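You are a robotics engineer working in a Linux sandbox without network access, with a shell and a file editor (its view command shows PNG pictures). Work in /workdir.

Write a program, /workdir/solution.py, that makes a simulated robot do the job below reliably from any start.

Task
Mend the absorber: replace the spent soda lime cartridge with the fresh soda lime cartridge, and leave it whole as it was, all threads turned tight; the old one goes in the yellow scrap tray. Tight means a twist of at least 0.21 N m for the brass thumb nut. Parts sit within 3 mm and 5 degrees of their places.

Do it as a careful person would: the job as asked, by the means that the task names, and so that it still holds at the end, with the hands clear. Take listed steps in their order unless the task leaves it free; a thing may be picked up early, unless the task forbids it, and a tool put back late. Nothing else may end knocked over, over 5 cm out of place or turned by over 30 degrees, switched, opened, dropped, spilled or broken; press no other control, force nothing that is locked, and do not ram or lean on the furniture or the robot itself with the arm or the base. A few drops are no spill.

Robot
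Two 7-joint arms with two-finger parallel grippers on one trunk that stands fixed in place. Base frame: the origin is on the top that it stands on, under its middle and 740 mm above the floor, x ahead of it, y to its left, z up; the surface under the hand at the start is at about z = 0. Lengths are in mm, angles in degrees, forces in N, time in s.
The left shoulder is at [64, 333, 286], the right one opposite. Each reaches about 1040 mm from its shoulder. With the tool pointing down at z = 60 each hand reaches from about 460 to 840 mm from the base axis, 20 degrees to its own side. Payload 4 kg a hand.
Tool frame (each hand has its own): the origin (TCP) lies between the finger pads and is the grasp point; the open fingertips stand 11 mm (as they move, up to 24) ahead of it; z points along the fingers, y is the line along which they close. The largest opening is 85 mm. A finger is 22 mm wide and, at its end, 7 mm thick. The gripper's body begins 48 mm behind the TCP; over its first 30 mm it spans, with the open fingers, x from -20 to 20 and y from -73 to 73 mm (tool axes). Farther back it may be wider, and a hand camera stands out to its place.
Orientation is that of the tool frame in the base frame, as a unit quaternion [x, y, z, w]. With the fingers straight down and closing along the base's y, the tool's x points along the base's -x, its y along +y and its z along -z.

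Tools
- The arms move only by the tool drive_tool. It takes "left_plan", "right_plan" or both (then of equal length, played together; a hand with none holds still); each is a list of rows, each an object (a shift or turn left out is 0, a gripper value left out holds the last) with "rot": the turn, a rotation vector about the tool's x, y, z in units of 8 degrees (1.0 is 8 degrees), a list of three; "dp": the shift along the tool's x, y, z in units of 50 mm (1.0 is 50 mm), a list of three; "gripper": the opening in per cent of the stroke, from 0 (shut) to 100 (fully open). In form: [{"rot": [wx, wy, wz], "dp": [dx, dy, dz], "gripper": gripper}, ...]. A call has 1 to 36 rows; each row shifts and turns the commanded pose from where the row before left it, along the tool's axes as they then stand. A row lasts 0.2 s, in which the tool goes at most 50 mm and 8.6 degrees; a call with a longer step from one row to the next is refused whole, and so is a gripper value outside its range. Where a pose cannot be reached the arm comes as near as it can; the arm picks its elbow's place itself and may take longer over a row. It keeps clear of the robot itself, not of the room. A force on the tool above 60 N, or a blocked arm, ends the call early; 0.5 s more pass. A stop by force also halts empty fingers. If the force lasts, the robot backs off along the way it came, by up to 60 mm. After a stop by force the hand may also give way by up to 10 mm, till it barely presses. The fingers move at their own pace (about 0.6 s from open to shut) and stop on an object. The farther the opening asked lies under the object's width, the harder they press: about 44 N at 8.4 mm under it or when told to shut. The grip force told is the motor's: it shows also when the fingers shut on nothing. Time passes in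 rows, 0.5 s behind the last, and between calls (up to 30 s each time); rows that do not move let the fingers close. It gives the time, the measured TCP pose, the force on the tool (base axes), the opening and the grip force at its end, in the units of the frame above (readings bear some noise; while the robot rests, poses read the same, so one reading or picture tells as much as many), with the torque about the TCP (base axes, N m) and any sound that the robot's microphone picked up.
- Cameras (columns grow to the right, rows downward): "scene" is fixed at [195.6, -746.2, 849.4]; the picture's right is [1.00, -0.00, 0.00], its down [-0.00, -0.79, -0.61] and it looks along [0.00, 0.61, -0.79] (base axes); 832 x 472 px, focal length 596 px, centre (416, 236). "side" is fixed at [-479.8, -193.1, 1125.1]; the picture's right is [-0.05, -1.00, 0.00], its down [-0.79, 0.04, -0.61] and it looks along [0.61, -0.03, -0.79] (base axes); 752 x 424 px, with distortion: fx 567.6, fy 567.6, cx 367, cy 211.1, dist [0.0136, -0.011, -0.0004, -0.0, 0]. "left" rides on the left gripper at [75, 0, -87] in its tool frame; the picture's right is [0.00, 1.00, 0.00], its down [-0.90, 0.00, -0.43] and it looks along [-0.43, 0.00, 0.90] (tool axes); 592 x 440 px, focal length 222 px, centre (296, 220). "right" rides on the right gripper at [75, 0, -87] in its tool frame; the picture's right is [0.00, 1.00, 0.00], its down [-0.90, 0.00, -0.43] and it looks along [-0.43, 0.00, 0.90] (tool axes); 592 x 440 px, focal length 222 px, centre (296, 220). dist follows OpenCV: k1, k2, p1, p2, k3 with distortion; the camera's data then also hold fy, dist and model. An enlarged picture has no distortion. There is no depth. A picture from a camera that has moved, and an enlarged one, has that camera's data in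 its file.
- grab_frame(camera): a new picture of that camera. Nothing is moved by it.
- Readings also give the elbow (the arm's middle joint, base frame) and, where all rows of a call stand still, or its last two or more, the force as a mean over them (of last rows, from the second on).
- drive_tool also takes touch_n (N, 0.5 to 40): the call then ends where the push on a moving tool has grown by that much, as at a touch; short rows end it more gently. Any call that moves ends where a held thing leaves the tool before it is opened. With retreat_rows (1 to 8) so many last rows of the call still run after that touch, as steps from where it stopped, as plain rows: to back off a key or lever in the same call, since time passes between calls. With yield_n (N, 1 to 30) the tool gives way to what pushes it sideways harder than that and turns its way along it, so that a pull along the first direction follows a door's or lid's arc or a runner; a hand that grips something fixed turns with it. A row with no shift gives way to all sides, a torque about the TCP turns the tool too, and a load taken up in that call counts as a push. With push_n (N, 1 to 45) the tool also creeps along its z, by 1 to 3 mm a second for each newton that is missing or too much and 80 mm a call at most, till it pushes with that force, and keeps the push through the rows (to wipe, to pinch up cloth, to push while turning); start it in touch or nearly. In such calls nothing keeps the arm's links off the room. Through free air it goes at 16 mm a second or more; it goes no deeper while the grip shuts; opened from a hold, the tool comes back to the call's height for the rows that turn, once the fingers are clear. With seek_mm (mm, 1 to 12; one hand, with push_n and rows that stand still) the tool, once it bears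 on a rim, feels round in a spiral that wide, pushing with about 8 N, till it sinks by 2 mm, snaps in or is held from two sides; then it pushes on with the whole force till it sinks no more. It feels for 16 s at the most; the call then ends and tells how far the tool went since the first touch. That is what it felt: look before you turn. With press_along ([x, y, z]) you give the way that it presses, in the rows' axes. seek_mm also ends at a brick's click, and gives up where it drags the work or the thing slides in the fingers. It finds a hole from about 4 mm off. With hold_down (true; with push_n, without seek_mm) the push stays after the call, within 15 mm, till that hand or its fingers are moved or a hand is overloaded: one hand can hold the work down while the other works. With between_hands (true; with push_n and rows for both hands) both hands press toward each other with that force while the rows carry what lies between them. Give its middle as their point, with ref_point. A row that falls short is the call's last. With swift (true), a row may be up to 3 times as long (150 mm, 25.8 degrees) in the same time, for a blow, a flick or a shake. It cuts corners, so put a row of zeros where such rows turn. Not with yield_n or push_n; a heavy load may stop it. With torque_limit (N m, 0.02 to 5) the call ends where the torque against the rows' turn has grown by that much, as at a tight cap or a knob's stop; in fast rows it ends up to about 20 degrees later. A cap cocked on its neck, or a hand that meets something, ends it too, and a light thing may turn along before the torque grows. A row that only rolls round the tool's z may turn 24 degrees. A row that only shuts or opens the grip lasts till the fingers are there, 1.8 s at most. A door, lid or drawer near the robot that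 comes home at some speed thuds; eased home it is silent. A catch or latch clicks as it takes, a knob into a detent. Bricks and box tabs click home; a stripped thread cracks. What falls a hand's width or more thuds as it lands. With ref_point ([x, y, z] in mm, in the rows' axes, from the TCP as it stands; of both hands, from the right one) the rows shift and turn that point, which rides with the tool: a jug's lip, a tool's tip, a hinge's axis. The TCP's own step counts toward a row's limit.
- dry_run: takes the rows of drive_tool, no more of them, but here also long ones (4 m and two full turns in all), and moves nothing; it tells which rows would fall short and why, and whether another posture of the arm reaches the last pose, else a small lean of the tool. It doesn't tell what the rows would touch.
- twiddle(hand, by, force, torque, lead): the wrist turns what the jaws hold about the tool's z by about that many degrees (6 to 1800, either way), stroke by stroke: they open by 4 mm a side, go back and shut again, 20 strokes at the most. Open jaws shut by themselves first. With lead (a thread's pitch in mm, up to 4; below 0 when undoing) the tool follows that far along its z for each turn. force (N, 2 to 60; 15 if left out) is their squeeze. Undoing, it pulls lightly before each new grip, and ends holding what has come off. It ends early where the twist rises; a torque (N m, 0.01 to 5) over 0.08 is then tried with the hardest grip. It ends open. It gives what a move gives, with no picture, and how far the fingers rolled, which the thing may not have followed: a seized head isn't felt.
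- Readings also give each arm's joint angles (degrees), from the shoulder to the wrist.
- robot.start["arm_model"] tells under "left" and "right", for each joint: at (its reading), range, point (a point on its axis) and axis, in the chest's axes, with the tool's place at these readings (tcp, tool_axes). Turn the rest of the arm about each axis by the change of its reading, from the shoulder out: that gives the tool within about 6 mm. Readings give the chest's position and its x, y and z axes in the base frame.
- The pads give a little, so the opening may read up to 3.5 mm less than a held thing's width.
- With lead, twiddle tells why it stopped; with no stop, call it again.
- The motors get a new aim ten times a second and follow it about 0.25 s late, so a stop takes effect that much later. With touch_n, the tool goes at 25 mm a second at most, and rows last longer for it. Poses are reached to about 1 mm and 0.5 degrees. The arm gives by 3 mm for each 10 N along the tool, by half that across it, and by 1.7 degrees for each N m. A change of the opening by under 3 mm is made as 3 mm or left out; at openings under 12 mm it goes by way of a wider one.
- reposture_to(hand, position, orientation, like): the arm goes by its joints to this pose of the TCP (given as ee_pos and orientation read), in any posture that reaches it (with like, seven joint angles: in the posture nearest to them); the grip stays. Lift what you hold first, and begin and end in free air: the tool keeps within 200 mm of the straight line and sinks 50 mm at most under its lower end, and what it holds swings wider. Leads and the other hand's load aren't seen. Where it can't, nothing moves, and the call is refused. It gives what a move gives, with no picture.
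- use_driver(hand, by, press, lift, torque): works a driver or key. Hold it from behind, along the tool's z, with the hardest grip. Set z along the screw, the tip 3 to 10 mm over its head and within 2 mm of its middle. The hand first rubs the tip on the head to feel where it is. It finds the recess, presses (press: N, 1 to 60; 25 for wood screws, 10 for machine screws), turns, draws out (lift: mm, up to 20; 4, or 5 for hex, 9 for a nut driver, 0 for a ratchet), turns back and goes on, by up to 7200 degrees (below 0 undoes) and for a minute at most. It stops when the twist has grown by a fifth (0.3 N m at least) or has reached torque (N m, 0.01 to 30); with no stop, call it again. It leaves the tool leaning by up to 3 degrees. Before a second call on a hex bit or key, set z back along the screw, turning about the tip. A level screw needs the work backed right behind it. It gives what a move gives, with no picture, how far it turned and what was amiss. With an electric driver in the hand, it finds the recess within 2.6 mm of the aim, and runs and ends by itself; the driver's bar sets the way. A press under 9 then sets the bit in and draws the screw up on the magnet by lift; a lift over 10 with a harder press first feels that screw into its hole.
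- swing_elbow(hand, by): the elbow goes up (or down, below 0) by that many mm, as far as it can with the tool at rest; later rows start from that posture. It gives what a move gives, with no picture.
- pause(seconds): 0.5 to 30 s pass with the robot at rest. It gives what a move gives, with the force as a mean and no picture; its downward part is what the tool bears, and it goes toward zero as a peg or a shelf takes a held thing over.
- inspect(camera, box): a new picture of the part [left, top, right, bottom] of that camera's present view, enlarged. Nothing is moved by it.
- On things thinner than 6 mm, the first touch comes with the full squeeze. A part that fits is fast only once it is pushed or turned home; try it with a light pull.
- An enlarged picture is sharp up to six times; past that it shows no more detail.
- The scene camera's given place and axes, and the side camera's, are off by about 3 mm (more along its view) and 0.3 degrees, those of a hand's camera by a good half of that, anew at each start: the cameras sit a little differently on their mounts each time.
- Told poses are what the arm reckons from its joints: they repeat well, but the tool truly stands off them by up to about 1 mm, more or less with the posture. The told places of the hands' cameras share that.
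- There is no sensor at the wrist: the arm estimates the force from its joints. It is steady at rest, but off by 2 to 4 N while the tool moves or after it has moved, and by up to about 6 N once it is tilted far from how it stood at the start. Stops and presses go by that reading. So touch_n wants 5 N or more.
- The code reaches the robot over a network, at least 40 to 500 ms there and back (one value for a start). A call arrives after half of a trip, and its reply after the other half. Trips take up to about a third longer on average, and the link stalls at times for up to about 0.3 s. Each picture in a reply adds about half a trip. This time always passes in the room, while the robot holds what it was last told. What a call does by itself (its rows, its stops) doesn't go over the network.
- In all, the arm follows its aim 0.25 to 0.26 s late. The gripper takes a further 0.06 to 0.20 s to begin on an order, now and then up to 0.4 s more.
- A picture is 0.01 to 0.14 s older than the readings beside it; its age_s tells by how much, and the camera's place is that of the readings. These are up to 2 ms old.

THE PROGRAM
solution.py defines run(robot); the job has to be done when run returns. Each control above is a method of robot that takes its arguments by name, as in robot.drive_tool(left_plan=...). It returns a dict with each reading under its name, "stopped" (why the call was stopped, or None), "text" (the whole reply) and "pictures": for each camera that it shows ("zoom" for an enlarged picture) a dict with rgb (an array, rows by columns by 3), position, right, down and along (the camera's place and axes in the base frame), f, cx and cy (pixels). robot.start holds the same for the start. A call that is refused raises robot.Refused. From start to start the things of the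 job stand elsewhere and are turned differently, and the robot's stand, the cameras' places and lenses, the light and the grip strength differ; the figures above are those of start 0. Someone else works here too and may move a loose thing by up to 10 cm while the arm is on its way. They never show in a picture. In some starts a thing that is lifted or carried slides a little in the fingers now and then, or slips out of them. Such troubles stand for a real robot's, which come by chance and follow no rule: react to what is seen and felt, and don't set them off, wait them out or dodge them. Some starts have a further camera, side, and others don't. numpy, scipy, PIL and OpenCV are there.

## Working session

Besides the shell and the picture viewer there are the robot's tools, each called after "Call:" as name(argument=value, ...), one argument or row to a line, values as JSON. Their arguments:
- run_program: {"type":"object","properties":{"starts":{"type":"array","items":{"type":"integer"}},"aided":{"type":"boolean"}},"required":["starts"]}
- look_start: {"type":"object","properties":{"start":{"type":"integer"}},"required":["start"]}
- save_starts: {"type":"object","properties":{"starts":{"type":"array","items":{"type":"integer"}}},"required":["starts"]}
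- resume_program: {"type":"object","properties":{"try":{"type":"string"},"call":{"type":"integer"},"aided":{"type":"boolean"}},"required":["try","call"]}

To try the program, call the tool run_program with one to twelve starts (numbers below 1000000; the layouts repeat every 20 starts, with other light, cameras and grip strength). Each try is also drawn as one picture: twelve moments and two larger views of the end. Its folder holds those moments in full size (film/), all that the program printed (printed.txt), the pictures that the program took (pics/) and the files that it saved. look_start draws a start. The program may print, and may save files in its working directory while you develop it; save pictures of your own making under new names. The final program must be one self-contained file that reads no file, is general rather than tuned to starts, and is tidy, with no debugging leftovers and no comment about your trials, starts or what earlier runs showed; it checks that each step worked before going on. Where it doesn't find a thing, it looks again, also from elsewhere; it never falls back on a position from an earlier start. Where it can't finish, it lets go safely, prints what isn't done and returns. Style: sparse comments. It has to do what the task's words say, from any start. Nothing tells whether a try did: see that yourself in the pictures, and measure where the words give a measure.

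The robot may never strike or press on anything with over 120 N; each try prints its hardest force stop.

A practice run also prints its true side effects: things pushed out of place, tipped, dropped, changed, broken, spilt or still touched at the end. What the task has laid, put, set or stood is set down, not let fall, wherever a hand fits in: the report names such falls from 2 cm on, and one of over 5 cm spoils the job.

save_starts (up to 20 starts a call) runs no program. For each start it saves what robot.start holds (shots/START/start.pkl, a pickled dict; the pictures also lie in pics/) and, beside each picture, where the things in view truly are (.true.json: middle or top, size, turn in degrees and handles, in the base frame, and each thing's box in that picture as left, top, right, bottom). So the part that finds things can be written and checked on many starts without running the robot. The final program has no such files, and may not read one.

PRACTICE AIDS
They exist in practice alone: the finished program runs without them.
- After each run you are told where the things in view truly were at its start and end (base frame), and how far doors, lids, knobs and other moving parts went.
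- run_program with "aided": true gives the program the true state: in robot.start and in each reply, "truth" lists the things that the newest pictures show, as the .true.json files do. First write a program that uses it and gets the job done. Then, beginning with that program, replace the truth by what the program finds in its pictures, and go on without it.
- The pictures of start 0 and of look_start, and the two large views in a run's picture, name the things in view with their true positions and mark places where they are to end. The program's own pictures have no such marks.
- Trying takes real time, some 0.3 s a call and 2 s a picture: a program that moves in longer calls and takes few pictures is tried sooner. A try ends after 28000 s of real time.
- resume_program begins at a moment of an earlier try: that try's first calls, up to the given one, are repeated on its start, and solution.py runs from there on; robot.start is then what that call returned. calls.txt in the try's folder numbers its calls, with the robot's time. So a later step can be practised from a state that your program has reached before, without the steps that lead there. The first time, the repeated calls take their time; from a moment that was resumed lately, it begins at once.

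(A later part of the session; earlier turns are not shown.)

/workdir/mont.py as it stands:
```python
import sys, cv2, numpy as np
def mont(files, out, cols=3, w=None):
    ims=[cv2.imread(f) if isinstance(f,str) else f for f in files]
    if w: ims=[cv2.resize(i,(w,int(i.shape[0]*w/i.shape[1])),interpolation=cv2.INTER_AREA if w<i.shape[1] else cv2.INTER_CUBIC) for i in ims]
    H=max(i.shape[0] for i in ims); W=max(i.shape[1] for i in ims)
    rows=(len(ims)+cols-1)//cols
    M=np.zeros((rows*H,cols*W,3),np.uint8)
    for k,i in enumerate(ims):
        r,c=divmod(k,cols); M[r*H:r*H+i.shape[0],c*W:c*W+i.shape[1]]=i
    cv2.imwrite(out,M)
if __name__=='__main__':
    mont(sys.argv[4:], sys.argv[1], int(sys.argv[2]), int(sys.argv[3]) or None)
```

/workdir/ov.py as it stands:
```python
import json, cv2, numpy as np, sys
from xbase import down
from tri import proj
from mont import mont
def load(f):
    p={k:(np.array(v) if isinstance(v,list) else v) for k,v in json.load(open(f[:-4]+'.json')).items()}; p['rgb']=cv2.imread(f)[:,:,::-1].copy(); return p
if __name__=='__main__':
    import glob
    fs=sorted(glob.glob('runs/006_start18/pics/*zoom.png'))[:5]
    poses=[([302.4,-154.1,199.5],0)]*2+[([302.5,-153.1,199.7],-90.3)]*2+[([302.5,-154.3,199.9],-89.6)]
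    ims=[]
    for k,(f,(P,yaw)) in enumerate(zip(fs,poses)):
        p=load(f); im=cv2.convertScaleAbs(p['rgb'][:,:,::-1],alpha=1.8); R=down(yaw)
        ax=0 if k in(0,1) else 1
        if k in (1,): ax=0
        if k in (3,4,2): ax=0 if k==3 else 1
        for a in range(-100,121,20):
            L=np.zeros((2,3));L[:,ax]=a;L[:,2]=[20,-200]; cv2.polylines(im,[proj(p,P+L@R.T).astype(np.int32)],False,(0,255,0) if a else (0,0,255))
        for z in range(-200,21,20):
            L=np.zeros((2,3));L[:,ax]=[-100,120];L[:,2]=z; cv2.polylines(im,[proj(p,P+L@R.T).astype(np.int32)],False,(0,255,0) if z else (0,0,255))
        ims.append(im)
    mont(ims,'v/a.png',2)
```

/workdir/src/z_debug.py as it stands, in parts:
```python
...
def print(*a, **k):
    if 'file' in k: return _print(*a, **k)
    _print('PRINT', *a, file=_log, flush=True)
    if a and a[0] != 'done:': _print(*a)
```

```bash
cd /workdir && sed -n 420,900p src/e_job.py; cat src/z_debug.py src/z_inject.py
```

```text
        if move is None:
            raise Trouble(f'there is no room to handle the {part.name}')
        return move

    # Handling

    def straddle(self, part, pose):
        """Lowers the open fingers round the part, looking before and after. Returns their pose."""
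        arm = self.arm
        hover = part.top + 42 - pose[2]
        self.go(raised(pose, hover), part.spread)
        for stage in ('above', 'around'):
            foot, yaw = part.foot, part.yaw
            if not self.sight(part):
                raise Setback(f'the {part.name} is not where it was')
            turned = wrap(part.yaw - yaw, part.period) if part.period else 0
            pose = pose + np.r_[part.foot - foot, turned, 0]
            if apart(part.foot, foot) > (12 if stage == 'above' else 5) or abs(turned) > 10:
                raise Setback(f'the {part.name} has moved')
            if stage == 'above':
                arm.slide(raised(pose, hover - 8))
                if arm.slide(pose, 5, touch_n=9):
                    raise Setback('the fingers met something')
            arm.settle(pose, 0.7)
        return pose

    def take(self, arm, part, pose):
        self.use(arm)
        if part in self.nuts and not part.fallen and length(part.foot - self.seat(part).foot) < 10:
            self.unscrew(part)
        else:
            self.straddle(part, pose)
            arm.grip(part.squeeze)
        if not arm.holds(part):
            raise Setback(f'the fingers missed the {part.name}')
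        lift = STUD_Z + 10 - part.base[2] if part.base[2] > DECK_Z - 5 else 25
        arm.take_up(part)
        stopped = arm.slide(raised(arm.pose, min(lift, 40)), 5, touch_n=35)
        if lift > 40 and not stopped:
            stopped = arm.slide(raised(arm.pose, lift - 40))
        if stopped or not arm.holds(part):
            raise Setback(f'the {part.name} did not come up')

    def aim_load(self, place):
        """Looks at how the load sits in the fingers. Returns the pose that rests it on the place."""
        arm, part = self.arm, self.arm.load
        view = arm.camera.look(part.foot + 0.6 * part.model.height * part.axes[:, 2], part.model.radius + 14)
        hinge, (yaw, tilt), upright = arm.axes[:, 1], arm.pose[3:], part.lean < 8
        feet = np.array([part.foot + x * flat(yaw) + z * UP for x in range(-10, 11, 2) for z in range(-16, 7, 2)])
        level = [turn(by * UP) @ part.axes for by in (range(-12, 13, 3) if part.period else [0])]
        leaning = [turn(by * hinge) @ axes for by in range(-24, 25, 4) for axes in level]
        best = refine([view], part, part.foot, part.axes, 2, rise=0.2)
        if length(best[1] - part.foot) > 2 or best[0] < SEEN:
            best = search([view], part, feet, level, 2, rise=2)
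        askew = search([view], part, feet, leaning, 2, rise=2, hinges=[3 * hinge])
        if not arm.holds(part):
            raise Setback(f'the {part.name} slipped out')
        part.adopt([askew if askew[0] > best[0] + 0.08 else best], GLIMPSED)
        if upright:
            tilt = np.clip(righting_tilt(arm.axes, part.axes[:, 2]), -42, 54)
        if part.period and place.kind == 'seat':
            yaw += wrap(place.yaw - part.yaw, part.period)
        return arm.load_poses(place.foot, [yaw], tilt)[0]

    def lower(self, pose, lead):
        """Lowers the load toward the pose, slowly over the last lead mm. Returns how far above it stopped."""
        arm = self.arm
        if arm.pose[2] > pose[2] + lead + 6 and arm.slide(raised(pose, lead + 4), 5, touch_n=9):
            return arm.position[2] - pose[2]
        arm.settle(raised(pose, lead + 4), 0.4 if lead else 2)
        for _ in range(2):
            touched = arm.slide(raised(pose, -7), 1.3, tied=True, touch_n=6)
            if not touched or arm.position[2] < pose[2] + 1.5:
                break
        if not touched:
            arm.slide(arm.pose, tied=True)
        if arm.position[2] < pose[2] - 5.5:
            raise Setback('nothing bears the part')
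        return arm.position[2] - pose[2]

    def put(self, place, pose):
        arm, part = self.arm, self.arm.load
        self.go(raised(pose, place.hover))
        if place.kind == 'tray':
            if not self.sight(self.tray):
                self.hunt(self.tray)
                raise Setback('the tray has moved')
            place = Place('tray', at_height(self.tray.foot, TRAY_FLOOR_Z))
        pose = self.aim_load(place)
        arm.slide(raised(pose, place.hover))
        high = self.lower(pose, place.lead)
        tolerance = 6 if place.kind != 'seat' else 4 if part in self.nuts else 2
        if place.kind == 'seat':
            down = (-arm.axes[2]).tolist()
            if high < place.lead - 2.5 and part not in self.nuts:
                arm.play([{}] * 5, push_n=part.push, press_along=down)
            if arm.position[2] - pose[2] > tolerance:
                arm.play([{}] * 2, push_n=part.push, press_along=down, seek_mm=4)
        if arm.position[2] - pose[2] > tolerance or not arm.holds(part):
            self.blocked += [place.foot] * (place.kind == 'table')
            raise Setback(f'the {part.name} does not go down')
        arm.grip(part.spread)
        arm.load = None
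        if part.lean < 35:
            part.foot, part.axes = place.foot.copy(), turn(part.yaw * UP)
        arm.slide(raised(arm.pose, part.top + 42 - arm.pose[2]), 10)
        if not self.sight(part) or (place.kind == 'seat' and length(part.foot - place.foot) > tolerance + 1):
            raise Setback(f'the {part.name} is not where it was put')

    def recover(self, part):
        """After a setback: clears the hand from the work and finds the part again."""
        arm = self.arm
        if arm.load and not arm.holds(arm.load):
            arm.load = None
        if arm.load is None:
            arm.grip(part.spread)
        start = arm.position
        clear_z = (STUD_Z + 12 if apart(start, self.absorber.foot) < 90 else 40) + part.hold
        arm.slide(raised(arm.pose, max(clear_z - start[2], 0)), 5, touch_n=30)
        if arm.load is None and not (self.sight(part) and self.study(part)):
            self.hunt(part)

    def bring(self, part, target=None):
        """Brings the part to target(), or with none to a free place on the table, upright."""
        for count in range(12):
            try:
                goal, fallen = target() if target else None, part.fallen
                if self.arm.load:
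                    place, pose = self.put_plan(goal if count % 2 else None)
                elif fallen:
                    arm, grip = self.fallen_grip(part)
                    self.take(arm, part, grip)
                    place, pose = self.put_plan(goal if goal and goal.kind == 'tray' else None)
                else:
                    part.width = part.girth
                    place, arm, grip, pose = self.next_move(part, goal)
                    self.take(arm, part, grip)
                self.put(place, pose)
                if fallen and not self.study(part):
                    raise Setback(f'the {part.name} is not where it was put')
                if (goal is None or place is goal) and (place.kind == 'tray' or not part.fallen):
                    return
            except Setback as setback:
                print(f'{part.name}: {setback}')
                self.attempt(self.recover, part)
        raise Trouble(f'the {part.name} could not be brought to its place')

    def resting_poses(self, place, tilt):
        """Poses that set the load down at the place, their gaps, and the gaps for righting it from there."""
        arm, part = self.arm, self.arm.load
        poses = arm.load_poses(place.foot, arm.pose[3] + place.yaw - part.yaw + np.arange(0, 360, part.period or 15), tilt)
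        gaps, tops = self.gaps(arm, part, place.foot, poses), tool_axes(poses) @ arm.axes.T @ part.axes[:, 2]
        if abs(tops[0, 2]) > 0.7 or gaps.max() <= LEAST_GAP:
            return poses, gaps, gaps
        leaning = [arm.poses_at(place.foot + 30 * UP, heading(tops) + 180 * (t > 0), t) for t in (-39, 51)]
        return poses, gaps, np.max([self.gaps(arm, part, place.foot, again) for again in leaning], 0)

    def put_plan(self, goal=None):
        """A place and a pose to set the load down: upright if it can be, and at the goal rather than on the table."""
        arm, part = self.arm, self.arm.load
        places, axis = self.free_places(part, arm.position, 60), arm.axes.T @ part.axes[:, 2]
        righting = np.clip(righting_tilt(arm.axes, part.axes[:, 2]), min(TILTS), max(TILTS))

        def unrest(tilt):
            lean = np.degrees(np.arccos(np.clip(tool_axes(pose_of(UP, 0, tilt))[2] @ axis, -1, 1)))
            return lean + 3 * abs(wrap(lean, 90)) + abs(tilt - arm.pose[4]) / 10

        for tilt in sorted({righting, *TILTS}, key=unrest):
            options, fits = [], goal and (goal.kind == 'tray' or unrest(tilt) < 10)
            for rank, place in enumerate(([goal] if fits else []) + places):
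                poses, gaps, onward = self.resting_poses(place, tilt)
                worth = (np.minimum(gaps, GOOD_GAP) + np.clip(onward, -GOOD_GAP, GOOD_GAP) - rank / 10
                         - np.abs(arm.roll(poses) - arm.roll(arm.pose)) / 80)
                if gaps.max() > LEAST_GAP:
                    best = np.where(gaps > LEAST_GAP, worth, -np.inf).argmax()
                    options.append((worth[best] + 50 * (place is goal), place, poses[best]))
            for _, place, pose in sorted(options, key=lambda option: -option[0])[:5]:
                if self.way(arm, raised(pose, place.hover)):
                    return place, pose
        raise Trouble(f'there is no room to set the {part.name} down')

    @staticmethod
    def attempt(step, *arguments):
        for _ in range(3):
            try:
                return step(*arguments)
            except Setback as setback:
                reason = setback
                print(reason)
        raise Trouble(reason)

    # The nuts

    def straddle_nut(self, nut):
        """Sets the fingers round a nut on its stud. Returns their pose and how far they may roll either way."""
        arm = self.arm
        yaws = arm.bearing(nut.foot) + np.arange(-150, 151, 10)
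        poses, gaps = self.grips(arm, nut, nut.foot, yaws, 0)
        for half in range(int(STROKE / 20), 2, -1):
            middles = [i for i in range(half, len(yaws) - half) if gaps[i - half:i + half + 1].min() > GOOD_GAP]
            if middles:
                pose = self.straddle(nut, poses[min(middles, key=lambda i: abs(arm.roll(poses[i])))])
                return pose, 10.0 * half
        raise Trouble('there is no room to turn a thumb nut')

    def swing_back(self, nut, pose):
        """Opens the fingers a little and rolls them to the pose."""
        arm = self.arm
        by = pose[3] - arm.pose[3]
        rows = [arm.grip_row(nut.width + 10)] + (arm.roll_rows(by) if abs(by) > 1 else [])
        if arm.play(rows + arm.rows_through(pose[None])):
            raise Setback('the fingers met something')

    def stroke(self, nut, by):
        """Grips the nut and turns it, following its thread."""
        arm = self.arm
        if arm.play([arm.grip_row(nut.squeeze)] + arm.roll_rows(by, by / 360 * PITCH), tied=True) or not arm.holds(nut):
            raise Setback('the fingers lost the nut')
        nut.foot = at_height(nut.foot, min(nut.foot[2] + by / 360 * PITCH, THREAD_Z))

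    def unscrew(self, nut):
        """Turns the nut until a light pull lifts it; ends holding it."""
        arm = self.arm
        pose, half = self.straddle_nut(nut)
        pose[3] -= half
        rise, free_z = 2 * half / 360 * PITCH, THREAD_Z + nut.hold
        for _ in range(int(14 * PITCH / rise)):
            self.swing_back(nut, pose)
            self.stroke(nut, 2 * half)
            pose[2] = min(pose[2] + rise, free_z + 0.5)
            if pose[2] > free_z + 0.3:
                if not arm.slide(raised(arm.pose, 6), 1.5, touch_n=10) and arm.holds(nut):
                    nut.foot = arm.position - nut.hold * UP
                    return
                arm.slide(pose_of(pose, arm.pose[3]), tied=True)
        raise Setback('the nut does not come off')

    def leave_nut(self, nut, z):
        """Lifts the hand off the nut and checks that it stands at about that height."""
        arm = self.arm
        arm.grip(nut.spread)
        arm.slide(raised(arm.pose, 30), 10)
        stud = self.seat(nut).foot
        feet = np.array([at_height(stud, height) for height in np.arange(NUT_Z - 3, STUD_Z + 2)])
        view = arm.camera.look(at_height(stud, z + 10), 35)
        score, nut.foot, _ = search([view], nut, feet, nut.turns(), 1, rise=1)
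        if score < SEEN or abs(nut.foot[2] - z) > 2.8:
            raise Setback('the nut has not gone down its stud')

    def run_down(self, nut):
        """Starts a nut on its stud and turns it down to just above the lid."""
        pose, half = self.straddle_nut(nut)
        pose[2:4] = THREAD_Z + nut.hold, pose[3] + half
        left = (THREAD_Z - NUT_Z - LOOSE_GAP) / PITCH * 360
        while left > 1:
            by = min(2 * half, left)
            self.swing_back(nut, pose)
            self.stroke(nut, -by)
            pose[2] -= by / 360 * PITCH
            left -= by
        self.leave_nut(nut, NUT_Z + LOOSE_GAP + 0.5)

    def start_nut(self, nut):
        for _ in range(3):
            self.bring(nut, lambda: self.seat(nut))
            try:
                return self.run_down(nut)
            except Setback as setback:
                print(f'{nut.name}: {setback}')
                self.attempt(self.recover, nut)
                self.bring(nut)
        raise Trouble('a thumb nut does not run down its stud')

    def tighten(self, nut):
        """Turns a nut, one stroke to a call, until the wrist has twice felt it tight."""
        arm = self.arm
        try:
            pose, half = self.straddle_nut(nut)
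            pose[2:4] = NUT_Z + nut.hold, pose[3] + half
            felt = 0
            for torque in TIGHT_TORQUES:
                self.swing_back(nut, pose)
                reply = self.link.call('twiddle', hand=arm.side, by=min(2 * half, 160), lead=PITCH, force=20, torque=torque)
                arm.anchor()
                felt = felt + 1 if 'rose to the torque' in reply['text'] else 0
                if felt == 2:
                    return self.leave_nut(nut, NUT_Z)
            raise Setback('the nut does not get tight')
        except Setback:
            self.recover(nut)
            raise

    def withdraw(self):
        """Sets down whatever is held and lifts the hand clear."""
        arm = self.arm
        if arm is None:
            return
        if arm.load and arm.holds(arm.load):
            self.put(*self.put_plan())
        arm.load = None
        arm.grip(max(arm.opening, 40))
        arm.slide(raised(arm.pose, 40), 5, touch_n=20)
        poses = self.open_poses(arm.position, [300, 260, 220])
        if len(poses):
            self.go(poses[np.abs(arm.roll(poses) - arm.roll(arm.pose)).argmin()])

    def steps(self):
        first, second = self.nuts

        def seat(part):
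            return lambda: self.bring(part, lambda: self.seat(part))

        def tray():
            return Place('tray', at_height(self.tray.foot, TRAY_FLOOR_Z))

        return [('find the absorber, the tray and the fresh cartridge', self.survey),
                ('take off the first nut', lambda: self.bring(first)),
                ('take off the second nut', lambda: self.bring(second)),
                ('take off the lid', lambda: self.bring(self.lid)),
                ('take off the seal ring', lambda: self.bring(self.ring)),
                ('put the spent cartridge in the tray', lambda: self.bring(self.spent, tray)),
                ('seat the fresh cartridge', seat(self.fresh)),
                ('put the seal ring back', seat(self.ring)),
                ('put the lid back', seat(self.lid)),
                ('run the first nut down', lambda: self.start_nut(first)),
                ('run the second nut down', lambda: self.start_nut(second)),
                ('tighten the second nut', lambda: self.attempt(self.tighten, second)),
                ('tighten the first nut', lambda: self.attempt(self.tighten, first)),
                ('check the second nut', lambda: self.attempt(self.tighten, second))]


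def run(robot):
    job = Job(robot)
    steps = job.steps()
    try:
        while steps:
            steps[0][1]()
            print('done:', steps.pop(0)[0])
    except (Trouble, Setback) as trouble:
        print(f'Stopped: {trouble}. Not done:', '; '.join(name for name, _ in steps))
    try:
        job.withdraw()
    except (Trouble, Setback) as trouble:
        print(f'The hand could not be drawn well clear: {trouble}')


# ---- DEBUG
import pickle as _pk, time as _tm, traceback as _tb
np.set_printoptions(suppress=True, precision=1, linewidth=250, floatmode='fixed')
_log = open('log.txt', 'w'); _S = dict(n=0, pic=0, truth=[], job=None, k=0)
def _L(*a): print(*a, file=_log, flush=True)
_call = Link.call
def _dcall(self, name, **k):
    r = _call(self, name, **k); _S['n'] += 1
    if r.get('truth'): _S['truth'] = r['truth']
    side = 'right' if 'right_plan' in k or k.get('hand') == 'right' or k.get('camera') == 'right' else 'left'
    rows = k.get(side + '_plan'); g = [round(x['gripper'] * .85) for x in rows or [] if 'gripper' in x]
    opts = {a: (round(b, 2) if isinstance(b, float) else b) for a, b in k.items() if a not in ('left_plan', 'right_plan', 'box', 'hand')}
    job = _S['job']
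    if name == 'inspect': _L(f"#{_S['n']} inspect {k['camera']}"); return r
    arm = [a for a in job.arms if a.side == side][0]
    _L(f"#{_S['n']} t{r['t']:.0f} {name[:5]} {side[0]} n{len(rows or [])} g{g} {opts or ''} -> {arm.pose} w{arm.opening:.1f} F{arm.read('wrist_force')} Mz{arm.read('moment')[2]:.2f} q3 {arm.read('joint angles')[2]:.0f}", (r['stopped'] or '')[:70])
    if name == 'twiddle' or 'push_n' in k or 'sound' in r['text']: _L('   NOTE', ' | '.join(l[:150] for l in r['text'].split('\n') if not l.startswith(('t:', 'left_', 'right_', 'chest', 'hardest', 'stops so', 'truth'))))
    return r
Link.call = _dcall
_NAMES = {'thumb nut': 'brass thumb nut', 'clamp lid': 'clamp lid', 'seal ring': 'seal ring', 'spent cartridge': 'spent soda lime cartridge', 'fresh cartridge': 'fresh soda lime cartridge', 'scrap tray': 'scrap tray', 'leaflet': 'leaflet', 'absorber': 'clamp lid'}
_search = search
def search(views, thing, feet, turns, step, pivot=0.0, **f):
    t0 = _tm.process_time(); r = _search(views, thing, feet, turns, step, pivot, **f); _S['k'] += 1
    if 'hinges' in f and len(views) > 1 and turns[0][2, 2] < 0.99: return r
    ts = [t for t in _S['truth'] if t['name'] == _NAMES[thing.name] and 'centre' in t]; tr = ''
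    if ts:
        t = min(ts, key=lambda t: apart(t['centre'], r[1])); tr = f"true {t['centre'][:2]} z{t['foot_top_z'][0]} yaw{t['yaw']} tilt{t['tilt']}"
    _L(f"   S{_S['k']} {thing.name} v{len(views)} score {r[0]:.2f} {r[1]} yaw{heading(r[2][:, 0]):.1f} lean{np.degrees(np.arccos(min(r[2][2, 2], 1))):.1f} cpu{_tm.process_time() - t0:.1f} {tr}")
    _pk.dump(dict(pics=[v.raw for v in views] if len(views) == 1 else [v.tag for v in views], shifts=[v.shift for v in views], table=views[0].table, screens=[v.screens for v in views], name=thing.name, feet=np.float32(feet) if len(feet) < 3000 else None,
                  turns=turns, step=step, f=f, r=r, truth=_S['truth']), open(f"s{_S['k']:03d}.pkl", 'wb'))
    return r
_refine = refine
def refine(views, thing, foot, axes, step, *a, **f):
    r = _refine(views, thing, foot, axes, step, *a, **f)
    if f.get('rise') == 0.2: _L(f'   H0 {r[0]:.2f} off', (r[1] - foot) @ _S['job'].arm.axes)
    return r
_vinit = View.__init__
def _dv(self, picture, shift=0.0, *a):
    _vinit(self, picture, shift, *a); self.shift = shift; self.tag = _S['n']
    self.raw = dict(picture); self.raw['rgb'] = cv2.imencode('.png', picture['rgb'])[1]
View.__init__ = _dv
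def _wrap(name):
    f = getattr(Job, name)
    def g(self, *a, **k):
        _S['job'] = self
        _L(f'> {name}', *[x.name if isinstance(x, Thing) else f'{x.kind}{x.foot}' if isinstance(x, Place) else x for x in a if not callable(x) and not isinstance(x, (Arm, list))]) if name != 'rested' else 0
        try: r = f(self, *a, **k)
        except Setback as e: _L(f'! {name}: {e}'); raise
        if name == 'calibrate': _L('  cal', self.absorber.foot, self.absorber.yaw, self.main.camera.shift, self.main.camera.table * 100)
        if name in ('aim_load', 'lower'): _L('  =', r)
        if name == 'rested': _L(f'   R {r[0]:.2f} {r[1] + a[1].model.height / 2 * r[2][:, 2]} lean{np.degrees(np.arccos(min(r[2][2, 2], 1))):.0f}@{heading(r[2][:, 2]):.0f}')
        if name == 'study':
            ts = [t for t in _S['truth'] if t['name'] == _NAMES[a[0].name] and 'centre' in t]; t = min(ts, key=lambda t: apart(t['centre'], a[0].middle)) if ts else None
            _L('  STUDY', a[0].name, r, a[0].middle, f'lean{a[0].lean:.0f}', 'true', t and (t['centre'], t['tilt']))
        return r
    setattr(Job, name, g)
for _n in 'find_absorber calibrate hunt take put aim_load lower recover run_down tighten unscrew withdraw study rested'.split(): _wrap(_n)
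_run = run
def run(robot):
    try: _run(robot)
    except Exception as e: _L(_tb.format_exc()); print('CRASH', repr(e))
    finally: _L('END'); print('cpu', round(_tm.process_time()))
_print = print
def print(*a, **k):
    if 'file' in k: return _print(*a, **k)
    _print('PRINT', *a, file=_log, flush=True)
    if a and a[0] != 'done:': _print(*a)

# ---- TEST: lets each part go once on its way
_put0 = Job.put; _let = set()
def _put(self, place, pose):
    arm, part = self.arm, self.arm.load
    if place.kind != 'table' and part not in _let:
        _let.add(part)
        rng = np.random.default_rng(int(abs(self.absorber.foot[0]) * 1000) + len(_let))
        for _ in range(40):
            u = rng.uniform(0.1, 0.8); point = arm.position * (1 - u) + pose[:3] * u
            tilt = rng.choice([46, 46, 40, -34, 0]) if part.most_lean > 90 else arm.pose[4] + rng.uniform(-15, 15)
            z = rng.uniform(15, 80) + part.hold + 30 * (self.absorber.distance(at_height(point, 20)) < 20)
            poses = arm.poses_at(at_height(point, z), arm.pose[3] + rng.uniform(-90, 90, 8), tilt)
            poses = poses[arm.clearance(poses, self.spheres(arm, arm.opening), self.shapes(arm, [part])) > 8]
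            if len(poses) and self.way(arm, poses[0]):
                self.go(poses[0]); arm.grip(part.spread); self.link.call('pause', seconds=1)
                raise Setback('LET GO')
    return _put0(self, place, pose)
Job.put = _put
```

```bash
cd /workdir && cat lgo.sh lg.sh sv.py fall.sh; ls runs | grep 014; python3 sv.py 2 014_start16:35,36 014_start18:54,55
```

```text
#!/bin/bash
# lgo.sh RUN NTH LINES : log after the nth LET GO
awk -v k=$2 '/PRINT.*LET GO/{c++} c>=k' runs/$1/log.txt | grep -v "inspect\|TEXT t:\|^   R \|swing" | sed 's/  */ /g; s/ cpu[0-9.]*//; s/\[ /[/g; s/ drive//; s/ g\[\]//; s/stopped in row \([0-9]*\) (.* hand): /R\1 /; s/the force on the tool changed.*/touch/; s/ q3 -\?[0-9]*//; s/ lean0.0//; s/ yaw0.0//; s/ F\[[^]]*\] Mz[-0-9.]*//; s/ cartridge//g; '"s/'//g" | head -${3:-40} | cut -c1-${4:-140}
#!/bin/bash
# lg.sh RUN FROM TO : log lines between calls
awk -v a=$2 -v b=$3 '/^#/{n=substr($1,2)+0} n>=a && n<=b' runs/$1/log.txt | grep -v "inspect\|TEXT t:" | sed 's/  */ /g; s/ cpu[0-9.]*//; s/\[ /[/g; s/ drive//; s/ g\[\]//; s/stopped in row \([0-9]*\) (.* hand): /R\1 /; s/the force on the tool changed.*/touch/; s/ q3 -\?[0-9]*//; s/ lean0.0//; s/ yaw0.0//; '"s/'//g" | cut -c1-${4:-150}
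"""Shows saved searches: python3 sv.py cols RUN:k ..."""
import pickle, sys, glob, json, time, numpy as np
src=''.join(open(f'src/{n}.py').read() for n in 'a_head b_model c_vision d_arm e_job'.split())
exec(src)
from mont import mont
from ov import load
np.set_printoptions(suppress=True, precision=2, linewidth=200)
class Rb: pass
rb=Rb(); rb.start=pickle.load(open('shots/0/start.pkl','rb')); J=Job(rb)
TH={t.name:t for t in J.loose+[J.absorber,J.leaflet]}
def get(run,k):
    d=pickle.load(open(f'runs/{run}/s{k:03d}.pkl','rb')); pics=[]
    for p in d['pics']:
        if isinstance(p,dict): p=dict(p); p['rgb']=cv2.imdecode(p['rgb'],1)
        else: p=pic(run,p)
        pics.append(p)
    d['pics']=pics; d['views']=[View(p,s,d['table']) for p,s in zip(pics,d['shifts'])]; d['thing']=TH[d['name']]
    for v,sc in zip(d['views'],d.get('screens',[])): v.screens=sc
    return d
def pic(run,call):
    calls=[l.split() for l in open(f'runs/{run}/calls.txt')]; ins=[int(c[0]) for c in calls if c[3]=='inspect']
    return load(sorted(glob.glob(f'runs/{run}/pics/*zoom.png'))[ins.index(call)])
def draw(p,v,pts=None,col=(0,255,0),im=None):
    if im is None: im=cv2.convertScaleAbs(p['rgb'][:,:,::-1],alpha=1.25)
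    for q in v.project(pts) if pts is not None else []:
        if abs(q).max()<5000: cv2.circle(im,tuple(((q+0.5)*16-8).astype(int)),14,col,-1,cv2.LINE_AA,4)
    return im
def show(d,r=None,label=''):
    sc,foot,axes=r or d['r']; ims=[]
    for p,v in zip(d['pics'],d['views']):
        pts,_=d['thing'].model.outline((v.eye-foot)@axes); im=draw(p,v,foot+pts[::2]@axes.T)
        cv2.putText(im,f"{label} {d['name']} {sc:.2f}",(5,20),0,0.6,(0,0,255),2); ims.append(cv2.resize(im,(592,440)))
    return ims
if __name__=='__main__':
    ims=[]
    for a in sys.argv[2:]:
        run,ks=a.split(':')
        for k in ks.split(','): ims+=show(get(run,int(k)),label=k)
    mont(ims,'v/a.png',int(sys.argv[1]))
#!/bin/bash
cd /workdir
(timeout 560 python3 fake.py 0 1 2 3 4 5 6 7 8 9 > v/f1.txt 2>&1 &) ; sleep 2; timeout 560 python3 fake.py 10 11 12 13 14 15 16 17 18 19 > v/f2.txt 2>&1; while pgrep -f fake.py >/dev/null; do sleep 1; done; cat v/f1.txt v/f2.txt | uniq -c | sed 's/^ *1 //; s/thumL>se h100 thumL>se h100//; s/h100 //g; s/seal.>se clam.>se//'
014_start1
014_start10
014_start11
014_start14
014_start16
014_start17
014_start18
014_start20
014_start27
014_start33
014_start5
014_start9
```

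View /workdir/v/a.png

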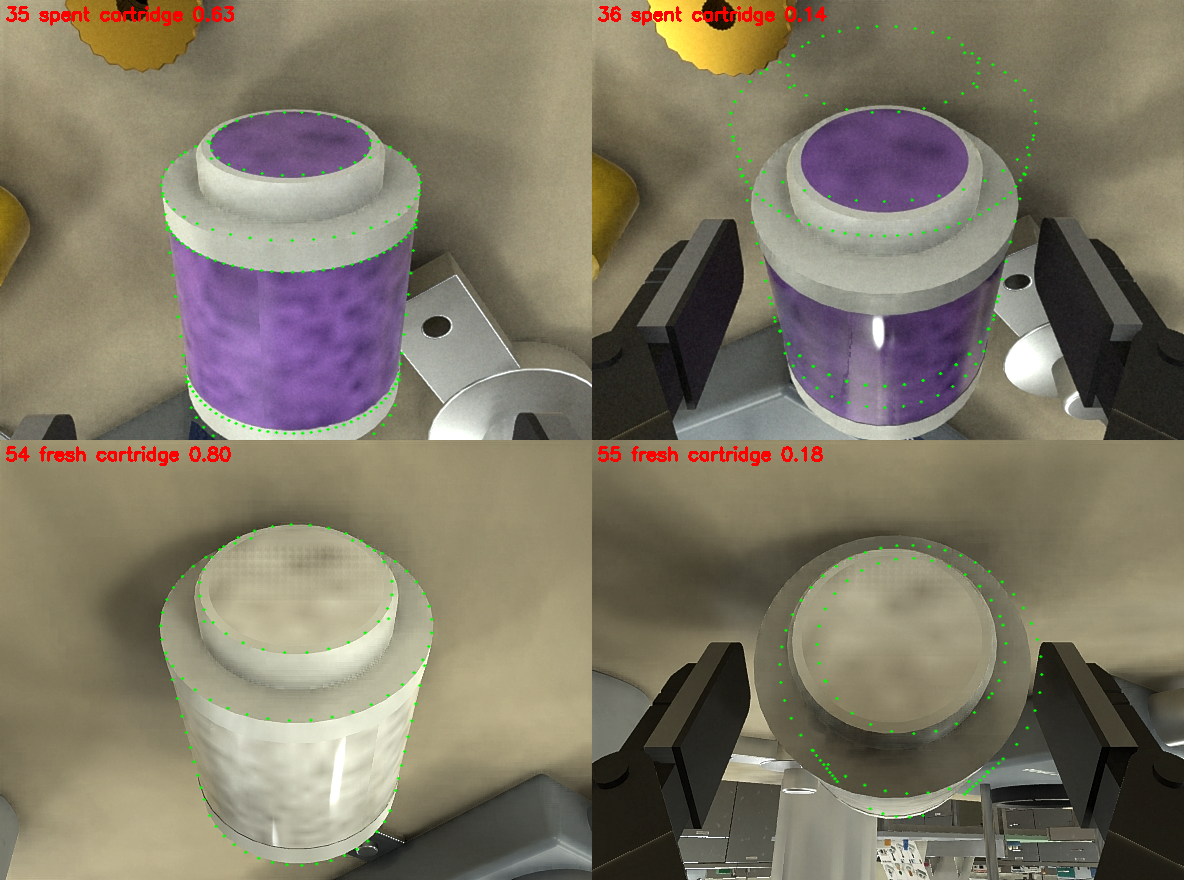

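```bash
cd /workdir && for s in 11 17; do echo "=== $s"; cat runs/014_start$s/printed.txt | cut -c1-150 | head -30; done; ./lgo.sh 014_start11 2 70
```

```text
=== 11
spent cartridge: LET GO
fresh cartridge: LET GO
fresh cartridge: the fresh cartridge is not where it was put
fresh cartridge: the fresh cartridge is not where it was
fresh cartridge: the fresh cartridge is not where it was
fresh cartridge: the fresh cartridge is not where it was
fresh cartridge: the fresh cartridge is not where it was
fresh cartridge: the fresh cartridge is not where it was
fresh cartridge: the fresh cartridge is not where it was
fresh cartridge: the fresh cartridge is not where it was
Stopped: the fresh cartridge could not be brought to its place. Not done: seat the fresh cartridge; put the seal ring back; put the lid back; run the 
cpu 207
=== 17
spent cartridge: the arm fell short
spent cartridge: the spent cartridge does not go down
spent cartridge: nothing bears the part
spent cartridge: nothing bears the part
spent cartridge: nothing bears the part
spent cartridge: the spent cartridge is not where it was put
spent cartridge: the tray has moved
fresh cartridge: LET GO
fresh cartridge: the fresh cartridge is not where it was
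fresh cartridge: the fresh cartridge is not where it was
fresh cartridge: the fresh cartridge is not where it was
fresh cartridge: the fresh cartridge is not where it was
fresh cartridge: the fresh cartridge is not where it was
fresh cartridge: the fresh cartridge is not where it was
solution.py:1620: RuntimeWarning: invalid value encountered in arccos
  if name == 'rested': _L(f'   R {r[0]:.2f} {r[1] + a[1].model.height / 2 * r[2][:, 2]} lean{np.degrees(np.arccos(min(r[2][2, 2], 1))):.0f}@{heading(r
solution.py:1597: RuntimeWarning: invalid value encountered in arccos
  _L(f"   S{_S['k']} {thing.name} v{len(views)} score {r[0]:.2f} {r[1]} yaw{heading(r[2][:, 0]):.1f} lean{np.degrees(np.arccos(min(r[2][2, 2], 1))):.1
fresh cartridge: the fresh cartridge is not where it was
fresh cartridge: the fresh cartridge is not where it was
fresh cartridge: the fresh cartridge is not where it was
fresh cartridge: the fresh cartridge is not where it was
Stopped: the fresh cartridge could not be brought to its place. Not done: seat the fresh cartridge; put the seal ring back; put the lid back; run the 
cpu 231
PRINT fresh: LET GO
> recover fresh
#197 t444 r n1 g[76] -> [197.0 340.3 99.1 -35.6 0.1] w75.9 
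#198 t445 r n1 {touch_n: 30} -> [196.9 340.3 99.1 -35.6 0.1] w75.9 
 S42 fresh v1 score 0.03 [206.4 327.7 49.5] yaw-5.0 lean12.0 true [216.0, 327.0] z0.0 yaw34.0 tilt0
> hunt fresh
#200 t447 r n3 g[85] -> [205.1 334.1 200.0 -42.4 -19.8] w85.1 
 S43 fresh v1 score 0.81 [217.3 326.9 0.0] true [216.0, 327.0] z0.0 yaw34.0 tilt0
 S44 fresh v1 score 0.31 [-222.3 331.9 28.1] yaw15.4 lean90.0 true [216.0, 327.0] z0.0 yaw34.0 tilt0
> study fresh
#202 t451 r n3 g[85] -> [218.1 326.8 165.2 -43.4 0.2] w85.1 
#204 t454 r n9 g[85] -> [216.4 327.1 163.2 25.9 0.0] w85.1 
#205 t455 r n4 g[85] -> [217.6 327.5 163.4 56.8 0.1] w85.1 
#207 t458 r n9 g[85] -> [217.6 327.0 163.5 122.0 0.2] w85.1 
#208 t458 r n2 g[85] -> [217.3 327.2 163.6 136.6 0.3] w85.1 
 S45 fresh v3 score 0.81 [216.3 327.0 0.1] yaw6.5 lean0.4 true [216.0, 327.0] z0.0 yaw34.0 tilt0
 STUDY fresh True [216.4 327.3 25.7] lean180 true ([216.0, 327.0, 34.0], 0)
> take fresh [217.1 327.0 37.0 156.4 46.0]
#210 t473 r n7 g[76] -> [217.6 327.1 102.8 156.3 46.1] w75.9 
 S54 fresh v1 score 0.95 [216.6 327.4 59.7] yaw6.4 lean180.0 true [216.0, 327.0] z0.0 yaw34.0 tilt0
#213 t475 r n1 -> [217.3 326.3 93.1 156.1 46.1] w75.9 
#214 t478 r n12 {touch_n: 9} -> [217.2 326.9 36.2 156.7 46.0] w75.9 
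 S55 fresh v1 score 0.93 [216.6 327.5 59.7] yaw6.4 lean180.0 true [216.0, 327.0] z0.0 yaw34.0 tilt0
#216 t480 r n1 g[47] -> [217.5 326.9 36.8 156.7 46.0] w55.7 
#217 t481 r n5 {touch_n: 35} -> [217.3 327.4 61.9 156.7 45.9] w55.7 
> put table[397.2 289.9 0.0] [386.7 292.5 35.2 165.2 -34.0]
#218 t487 r n17 -> [386.6 293.0 60.3 165.3 -34.1] w55.7 
> aim_load table[397.2 289.9 0.0]
 H0 0.81 off [0.8 0.2 -0.3]
 S56 fresh v1 score 0.89 [364.6 299.2 62.6] yaw55.5 lean101.7 true [389.0, 292.0] z14.0 yaw69.0 tilt80
 = [387.5 292.1 35.3 165.3 -34.1]
#220 t488 r n1 -> [387.9 292.0 60.9 165.1 -34.1] w55.7 
> lower [387.5 292.1 35.3 165.3 -34.1] 0.0
#221 t490 r n5 {touch_n: 9} -> [387.3 292.2 38.5 165.2 -34.1] w55.7 
#222 t492 r n9 {touch_n: 6} -> [387.5 292.9 34.8 165.1 -34.6] w55.7 R8 touch
 = -0.5445667755338235
#223 t493 r n1 g[76] -> [387.6 292.6 34.9 165.1 -34.1] w76.8 
#224 t496 r n8 -> [387.7 293.2 107.6 165.1 -33.6] w76.8 
 S57 fresh v1 score 0.38 [362.6 306.6 37.5] yaw58.4 lean99.9 true [391.0, 299.0] z-7.0 yaw75.0 tilt90
! put: the fresh is not where it was put
PRINT fresh: the fresh is not where it was put
> recover fresh
#226 t497 r n1 g[76] -> [387.8 293.1 107.1 165.0 -33.7] w76.8 
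#227 t497 r n1 {touch_n: 30} -> [387.8 293.1 107.2 165.0 -33.7] w76.8 
 S58 fresh v1 score 0.41 [362.9 306.5 37.5] yaw58.4 lean99.9 true [391.0, 299.0] z-7.0 yaw75.0 tilt90
> hunt fresh
#229 t499 r n4 g[85] -> [365.9 298.8 200.1 184.5 -19.8] w85.1 
 S59 fresh v1 score 0.32 [394.4 297.3 0.0] true [391.0, 299.0] z-7.0 yaw75.0 tilt90
 S60 fresh v1 score 0.76 [365.6 306.6 28.1] yaw75.0 lean90.0 true [391.0, 299.0] z-7.0 yaw75.0 tilt90
> study fresh
#231 t506 r n11 g[85] -> [399.5 297.2 157.9 121.8 20.0] w85.1 
#233 t508 r n8 g[85] -> [399.8 297.2 157.5 61.7 20.2] w85.1 
#236 t512 r n8 g[85] -> [398.3 297.1 157.8 1.6 20.0] w85.1 
 S61 fresh v3 score 0.31 [390.0 299.3 -9.8] yaw7.4 lean6.5 true [391.0, 299.0] z-7.0 yaw75.0 tilt90
 STUDY fresh True [390.6 299.5 28.3] lean90 true ([391.0, 299.0, 28.0], 90)
> take fresh [386.1 300.7 35.3 164.6 -34.0]
#239 t528 r n9 g[76] -> [365.8 270.5 170.6 69.6 3.2] w76.3 
#240 t531 r n9 g[76] -> [335.0 242.3 182.8 137.2 -13.6] w76.3 
#241 t533 r n8 g[76] -> [385.8 301.1 98.4 164.5 -33.8] w76.3 
 S70 fresh v1 score 0.67 [422.7 291.5 28.1] yaw73.5 lean89.7 true [391.0, 299.0] z-7.0 yaw75.0 tilt90
#243 t534 r n1 -> [385.9 301.6 90.2 164.5 -33.9] w76.3 
#244 t537 r n12 {touch_n: 9} -> [385.2 301.9 35.3 164.5 -33.9] w76.3 
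 S71 fresh v1 score 0.72 [422.9 291.2 28.1] yaw73.5 lean89.7 true [391.0, 299.0] z-7.0 yaw75.0 tilt90
#246 t540 r n1 g[47] -> [385.1 301.7 35.2 164.6 -34.0] w56.1 
#247 t541 r n5 {touch_n: 35} -> [384.9 302.6 60.0 164.6 -33.9] w56.1 
> put table[361.2 307.9 0.0] [365.6 303.9 44.6 136.5 46.0]
#248 t545 r n11 -> [365.6 304.6 70.1 136.5 45.8] w56.1 
> aim_load table[361.2 307.9 0.0]
 H0 0.64 off [0.6 0.1 0.8]
 S72 fresh v1 score 0.85 [365.2 304.9 28.2] yaw-29.8 lean10.2 true [361.0, 309.0] z22.0 yaw29.0 tilt10
```

```bash
cd /workdir && cat runs/014_start33/printed.txt | cut -c1-150 | head -20; ./lgo.sh 014_start33 1 90 170
```

```text
spent cartridge: LET GO
spent cartridge: there is no clear way
spent cartridge: there is no clear way
spent cartridge: there is no clear way
spent cartridge: there is no clear way
spent cartridge: there is no clear way
spent cartridge: there is no clear way
spent cartridge: there is no clear way
spent cartridge: there is no clear way
spent cartridge: there is no clear way
Stopped: the spent cartridge could not be brought to its place. Not done: put the spent cartridge in the tray; seat the fresh cartridge; put the seal 
cpu 233
PRINT spent: LET GO
> recover spent
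#191 t427 r n1 g[76] -> [506.1 -209.4 73.7 97.6 46.0] w76.0 
#192 t429 r n4 {touch_n: 30} -> [505.5 -209.5 92.1 97.6 46.0] w76.0 
 S28 spent v1 score 0.15 [513.8 -173.6 46.1] yaw70.5 lean58.3 true [514.0, -223.0] z-6.0 yaw9.0 tilt90
> hunt spent
#194 t435 r n27 -> [59.6 -629.9 400.3 39.8 0.1] w76.0 
#195 t451 l n36 g[85] -> [241.7 -68.0 259.9 -185.6 0.1] w85.2 
#196 t453 l n6 -> [50.5 -103.5 200.3 -211.1 0.3] w85.2 
 S29 spent v1 score 0.00 [140.2 -741.1 0.0] true [514.0, -223.0] z-6.0 yaw9.0 tilt90
 S30 spent v1 score 0.00 [453.6 -233.1 28.1] yaw-15.0 lean90.0 true [514.0, -223.0] z-6.0 yaw9.0 tilt90
 S31 spent v1 score 0.00 [140.2 -741.1 0.0] true [514.0, -223.0] z-6.0 yaw9.0 tilt90
 S32 spent v1 score 0.00 [453.6 -233.1 28.1] yaw-15.0 lean90.0 true [514.0, -223.0] z-6.0 yaw9.0 tilt90
#199 t461 l n9 g[85] -> [51.1 -103.8 200.7 -142.6 0.3] w85.2 
#200 t463 l n9 g[85] -> [50.7 -103.9 200.5 -74.2 0.1] w85.2 
#201 t464 l n3 g[85] -> [51.1 -103.9 200.5 -51.4 0.2] w85.2 
 S33 spent v1 score 0.15 [-139.5 56.7 0.0] true [514.0, -223.0] z-6.0 yaw9.0 tilt90
 S34 spent v1 score -0.00 [-186.5 68.4 28.1] yaw-30.0 lean90.0 true [514.0, -223.0] z-6.0 yaw9.0 tilt90
 S35 spent v2 score 0.07 [-139.5 56.7 0.0] true [514.0, -223.0] z-6.0 yaw9.0 tilt90
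 S36 spent v2 score 0.00 [453.6 -233.1 28.1] yaw-15.0 lean90.0 true [514.0, -223.0] z-6.0 yaw9.0 tilt90
#203 t472 l n12 g[85] -> [246.4 -316.8 200.3 34.5 -17.3] w85.2 
#204 t474 l n2 g[85] -> [290.6 -345.0 200.4 48.6 -19.8] w85.2 
 S37 spent v1 score 0.00 [140.4 -741.4 0.0] true [514.0, -223.0] z-6.0 yaw9.0 tilt90
 S38 spent v1 score 0.00 [143.3 -708.3 28.1] lean90.0 true [514.0, -223.0] z-6.0 yaw9.0 tilt90
 S39 spent v3 score 0.07 [-139.5 56.7 0.0] true [514.0, -223.0] z-6.0 yaw9.0 tilt90
 S40 spent v3 score 0.00 [453.6 -233.1 28.1] yaw-15.0 lean90.0 true [514.0, -223.0] z-6.0 yaw9.0 tilt90
 S41 spent v1 score 0.41 [509.4 -225.2 0.0] true [514.0, -223.0] z-6.0 yaw9.0 tilt90
 S42 spent v1 score 0.56 [494.8 -193.3 28.1] yaw15.0 lean90.0 true [514.0, -223.0] z-6.0 yaw9.0 tilt90
> study spent
#207 t486 l n10 g[85] -> [503.7 -225.9 158.8 8.7 20.0] w85.2 
#210 t490 l n8 g[85] -> [504.1 -226.4 158.6 -51.5 19.9] w85.2 
#212 t492 l n8 g[85] -> [503.8 -225.2 158.2 -111.6 19.8] w85.2 
 S43 spent v3 score 0.45 [513.7 -221.0 -2.2] yaw-6.6 lean3.5 true [514.0, -223.0] z-6.0 yaw9.0 tilt90
 STUDY spent True [513.9 -224.7 28.1] lean90 true ([514.0, -223.0, 28.0], 90)
> take spent [512.9 -224.9 33.3 -170.5 -12.0]
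#214 t508 l n9 g[85] -> [511.8 -224.8 98.8 -170.7 -12.1] w85.2 
 S52 spent v1 score 0.81 [508.4 -191.2 28.1] yaw9.5 lean90.0 true [514.0, -223.0] z-6.0 yaw9.0 tilt90
#216 t509 l n1 -> [513.0 -224.7 90.3 -170.5 -12.1] w85.2 
#217 t512 l n12 {touch_n: 9} -> [512.9 -224.6 33.3 -170.6 -12.1] w85.2 
 S53 spent v1 score 0.82 [508.8 -190.7 28.1] yaw9.5 lean90.0 true [514.0, -223.0] z-6.0 yaw9.0 tilt90
#219 t514 l n1 g[59] -> [513.0 -224.8 33.8 -170.6 -12.1] w68.0 
#220 t516 l n6 {touch_n: 35} -> [512.1 -225.6 59.0 -170.7 -12.2] w68.0 
> put table[549.1 -170.3 0.0] [547.7 -171.0 33.8 -164.9 -12.0]
#221 t519 l n8 -> [548.0 -171.1 59.0 -164.7 -11.9] w68.0 
> aim_load table[549.1 -170.3 0.0]
 H0 0.80 off [-0.1 -0.3 -0.2]
 S54 spent v1 score 0.80 [540.5 -137.9 53.7] yaw15.3 lean90.1 true [549.0, -170.0] z19.0 yaw15.0 tilt90
 = [547.6 -170.7 33.6 -164.7 -11.9]
#223 t520 l n1 -> [548.0 -170.9 59.0 -164.7 -11.8] w68.0 
> lower [547.6 -170.7 33.6 -164.7 -11.9] 0.0
#224 t521 l n5 {touch_n: 9} -> [546.9 -169.9 37.4 -164.8 -11.9] w68.0 
#225 t524 l n9 {touch_n: 6} -> [548.4 -171.0 34.1 -164.8 -11.9] w68.0 R8 touch
 = 0.5143392982458792
#226 t524 l n1 g[85] -> [547.0 -170.4 34.0 -164.8 -11.9] w85.2 
#227 t526 l n7 -> [547.2 -170.8 98.5 -164.7 -11.9] w85.2 
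 S55 spent v1 score 0.82 [529.9 -139.6 28.4] yaw15.2 lean89.8 true [539.0, -172.0] z-3.0 yaw-165.0 tilt90
> study spent
#229 t529 l n7 g[85] -> [538.6 -173.1 158.8 -126.3 19.8] w85.2 
#231 t531 l n9 g[85] -> [539.6 -172.1 158.3 -60.9 20.0] w85.2 
#232 t532 l n2 g[85] -> [539.3 -172.5 158.1 -46.3 20.1] w85.2 
#234 t535 l n9 g[85] -> [538.9 -172.4 158.4 19.3 20.2] w85.2 
#235 t536 l n2 g[85] -> [538.1 -172.1 157.8 33.8 20.2] w85.2 
 S56 spent v3 score 0.52 [536.4 -162.3 -8.0] yaw4.8 lean2.7 true [539.0, -172.0] z-3.0 yaw-165.0 tilt90
 STUDY spent True [538.8 -171.9 27.4] lean91 true ([539.0, -172.0, 28.0], 90)
> take spent [540.0 -176.3 34.5 -74.5 -34.0]
! take: there is no clear way
PRINT spent: there is no clear way
> recover spent
#237 t554 l n1 g[76] -> [538.2 -172.1 157.9 33.7 20.2] w76.0 
#238 t555 l n1 {touch_n: 30} -> [538.2 -172.1 157.9 33.7 20.2] w76.0 
 S65 spent v1 score 0.80 [529.4 -139.9 28.3] yaw15.9 lean91.5 true [539.0, -172.0] z-3.0 yaw-165.0 tilt90
> study spent
#240 t556 l n1 g[85] -> [538.5 -173.0 157.0 33.7 20.2] w85.2 
#242 t559 l n9 g[85] -> [538.8 -173.2 157.3 -32.1 20.3] w85.2 
#243 t560 l n2 g[85] -> [538.9 -173.0 157.8 -46.6 20.2] w85.2 
#245 t562 l n9 g[85] -> [539.3 -172.8 156.4 -111.8 20.2] w85.2 
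#247 t565 l n2 g[85] -> [538.4 -172.2 156.4 -126.6 19.9] w85.2 
 S66 spent v3 score 0.51 [538.8 -170.7 16.9] yaw-2.6 lean1.9 true [539.0, -172.0] z-3.0 yaw-165.0 tilt90
 STUDY spent True [538.5 -172.7 28.1] lean90 true ([539.0, -172.0, 28.0], 90)
> take spent [539.7 -177.2 35.1 -74.9 -34.0]
! take: there is no clear way
PRINT spent: there is no clear way
> recover spent
#249 t582 l n1 g[76] -> [538.7 -172.1 157.6 -126.4 19.9] w76.0 
#250 t583 l n1 {touch_n: 30} -> [538.7 -172.1 157.6 -126.4 19.9] w76.0 
 S75 spent v1 score 0.80 [530.3 -139.3 28.1] yaw15.1 lean90.0 true [539.0, -172.0] z-3.0 yaw-165.0 tilt90
> study spent
#252 t585 l n1 g[85] -> [538.4 -172.2 158.5 -126.4 19.9] w85.2 
#254 t587 l n9 g[85] -> [539.6 -172.2 159.2 -60.8 20.0] w85.2 
#255 t588 l n2 g[85] -> [539.6 -172.2 158.6 -46.3 20.1] w85.2 
```

```bash
cd /workdir && ls runs/014_start33 | grep -v "^s[0-9]" ; grep -n "leaflet" runs/014_start33/log.txt | head; python3 -c "
import cv2; im=cv2.imread('runs/014_start33/film.png'); print(im.shape)"; ls runs/014_start33/film
```

```text
calls.txt
film
film.png
log.txt
pics
printed.txt
solution.py
26:   S2 leaflet v4 score 0.67 [303.2  13.3 132.5] yaw-39.0 lean60.0 cpu1.5 true [312.0, 30.0] z0.0 yaw-39.0 tilt0
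(1000, 1280, 3)
00_0s.png
01_23s.png
02_65s.png
03_94s.png
04_137s.png
05_175s.png
06_251s.png
07_317s.png
08_451s.png
09_564s.png
10_769s.png
11_816s.png
```

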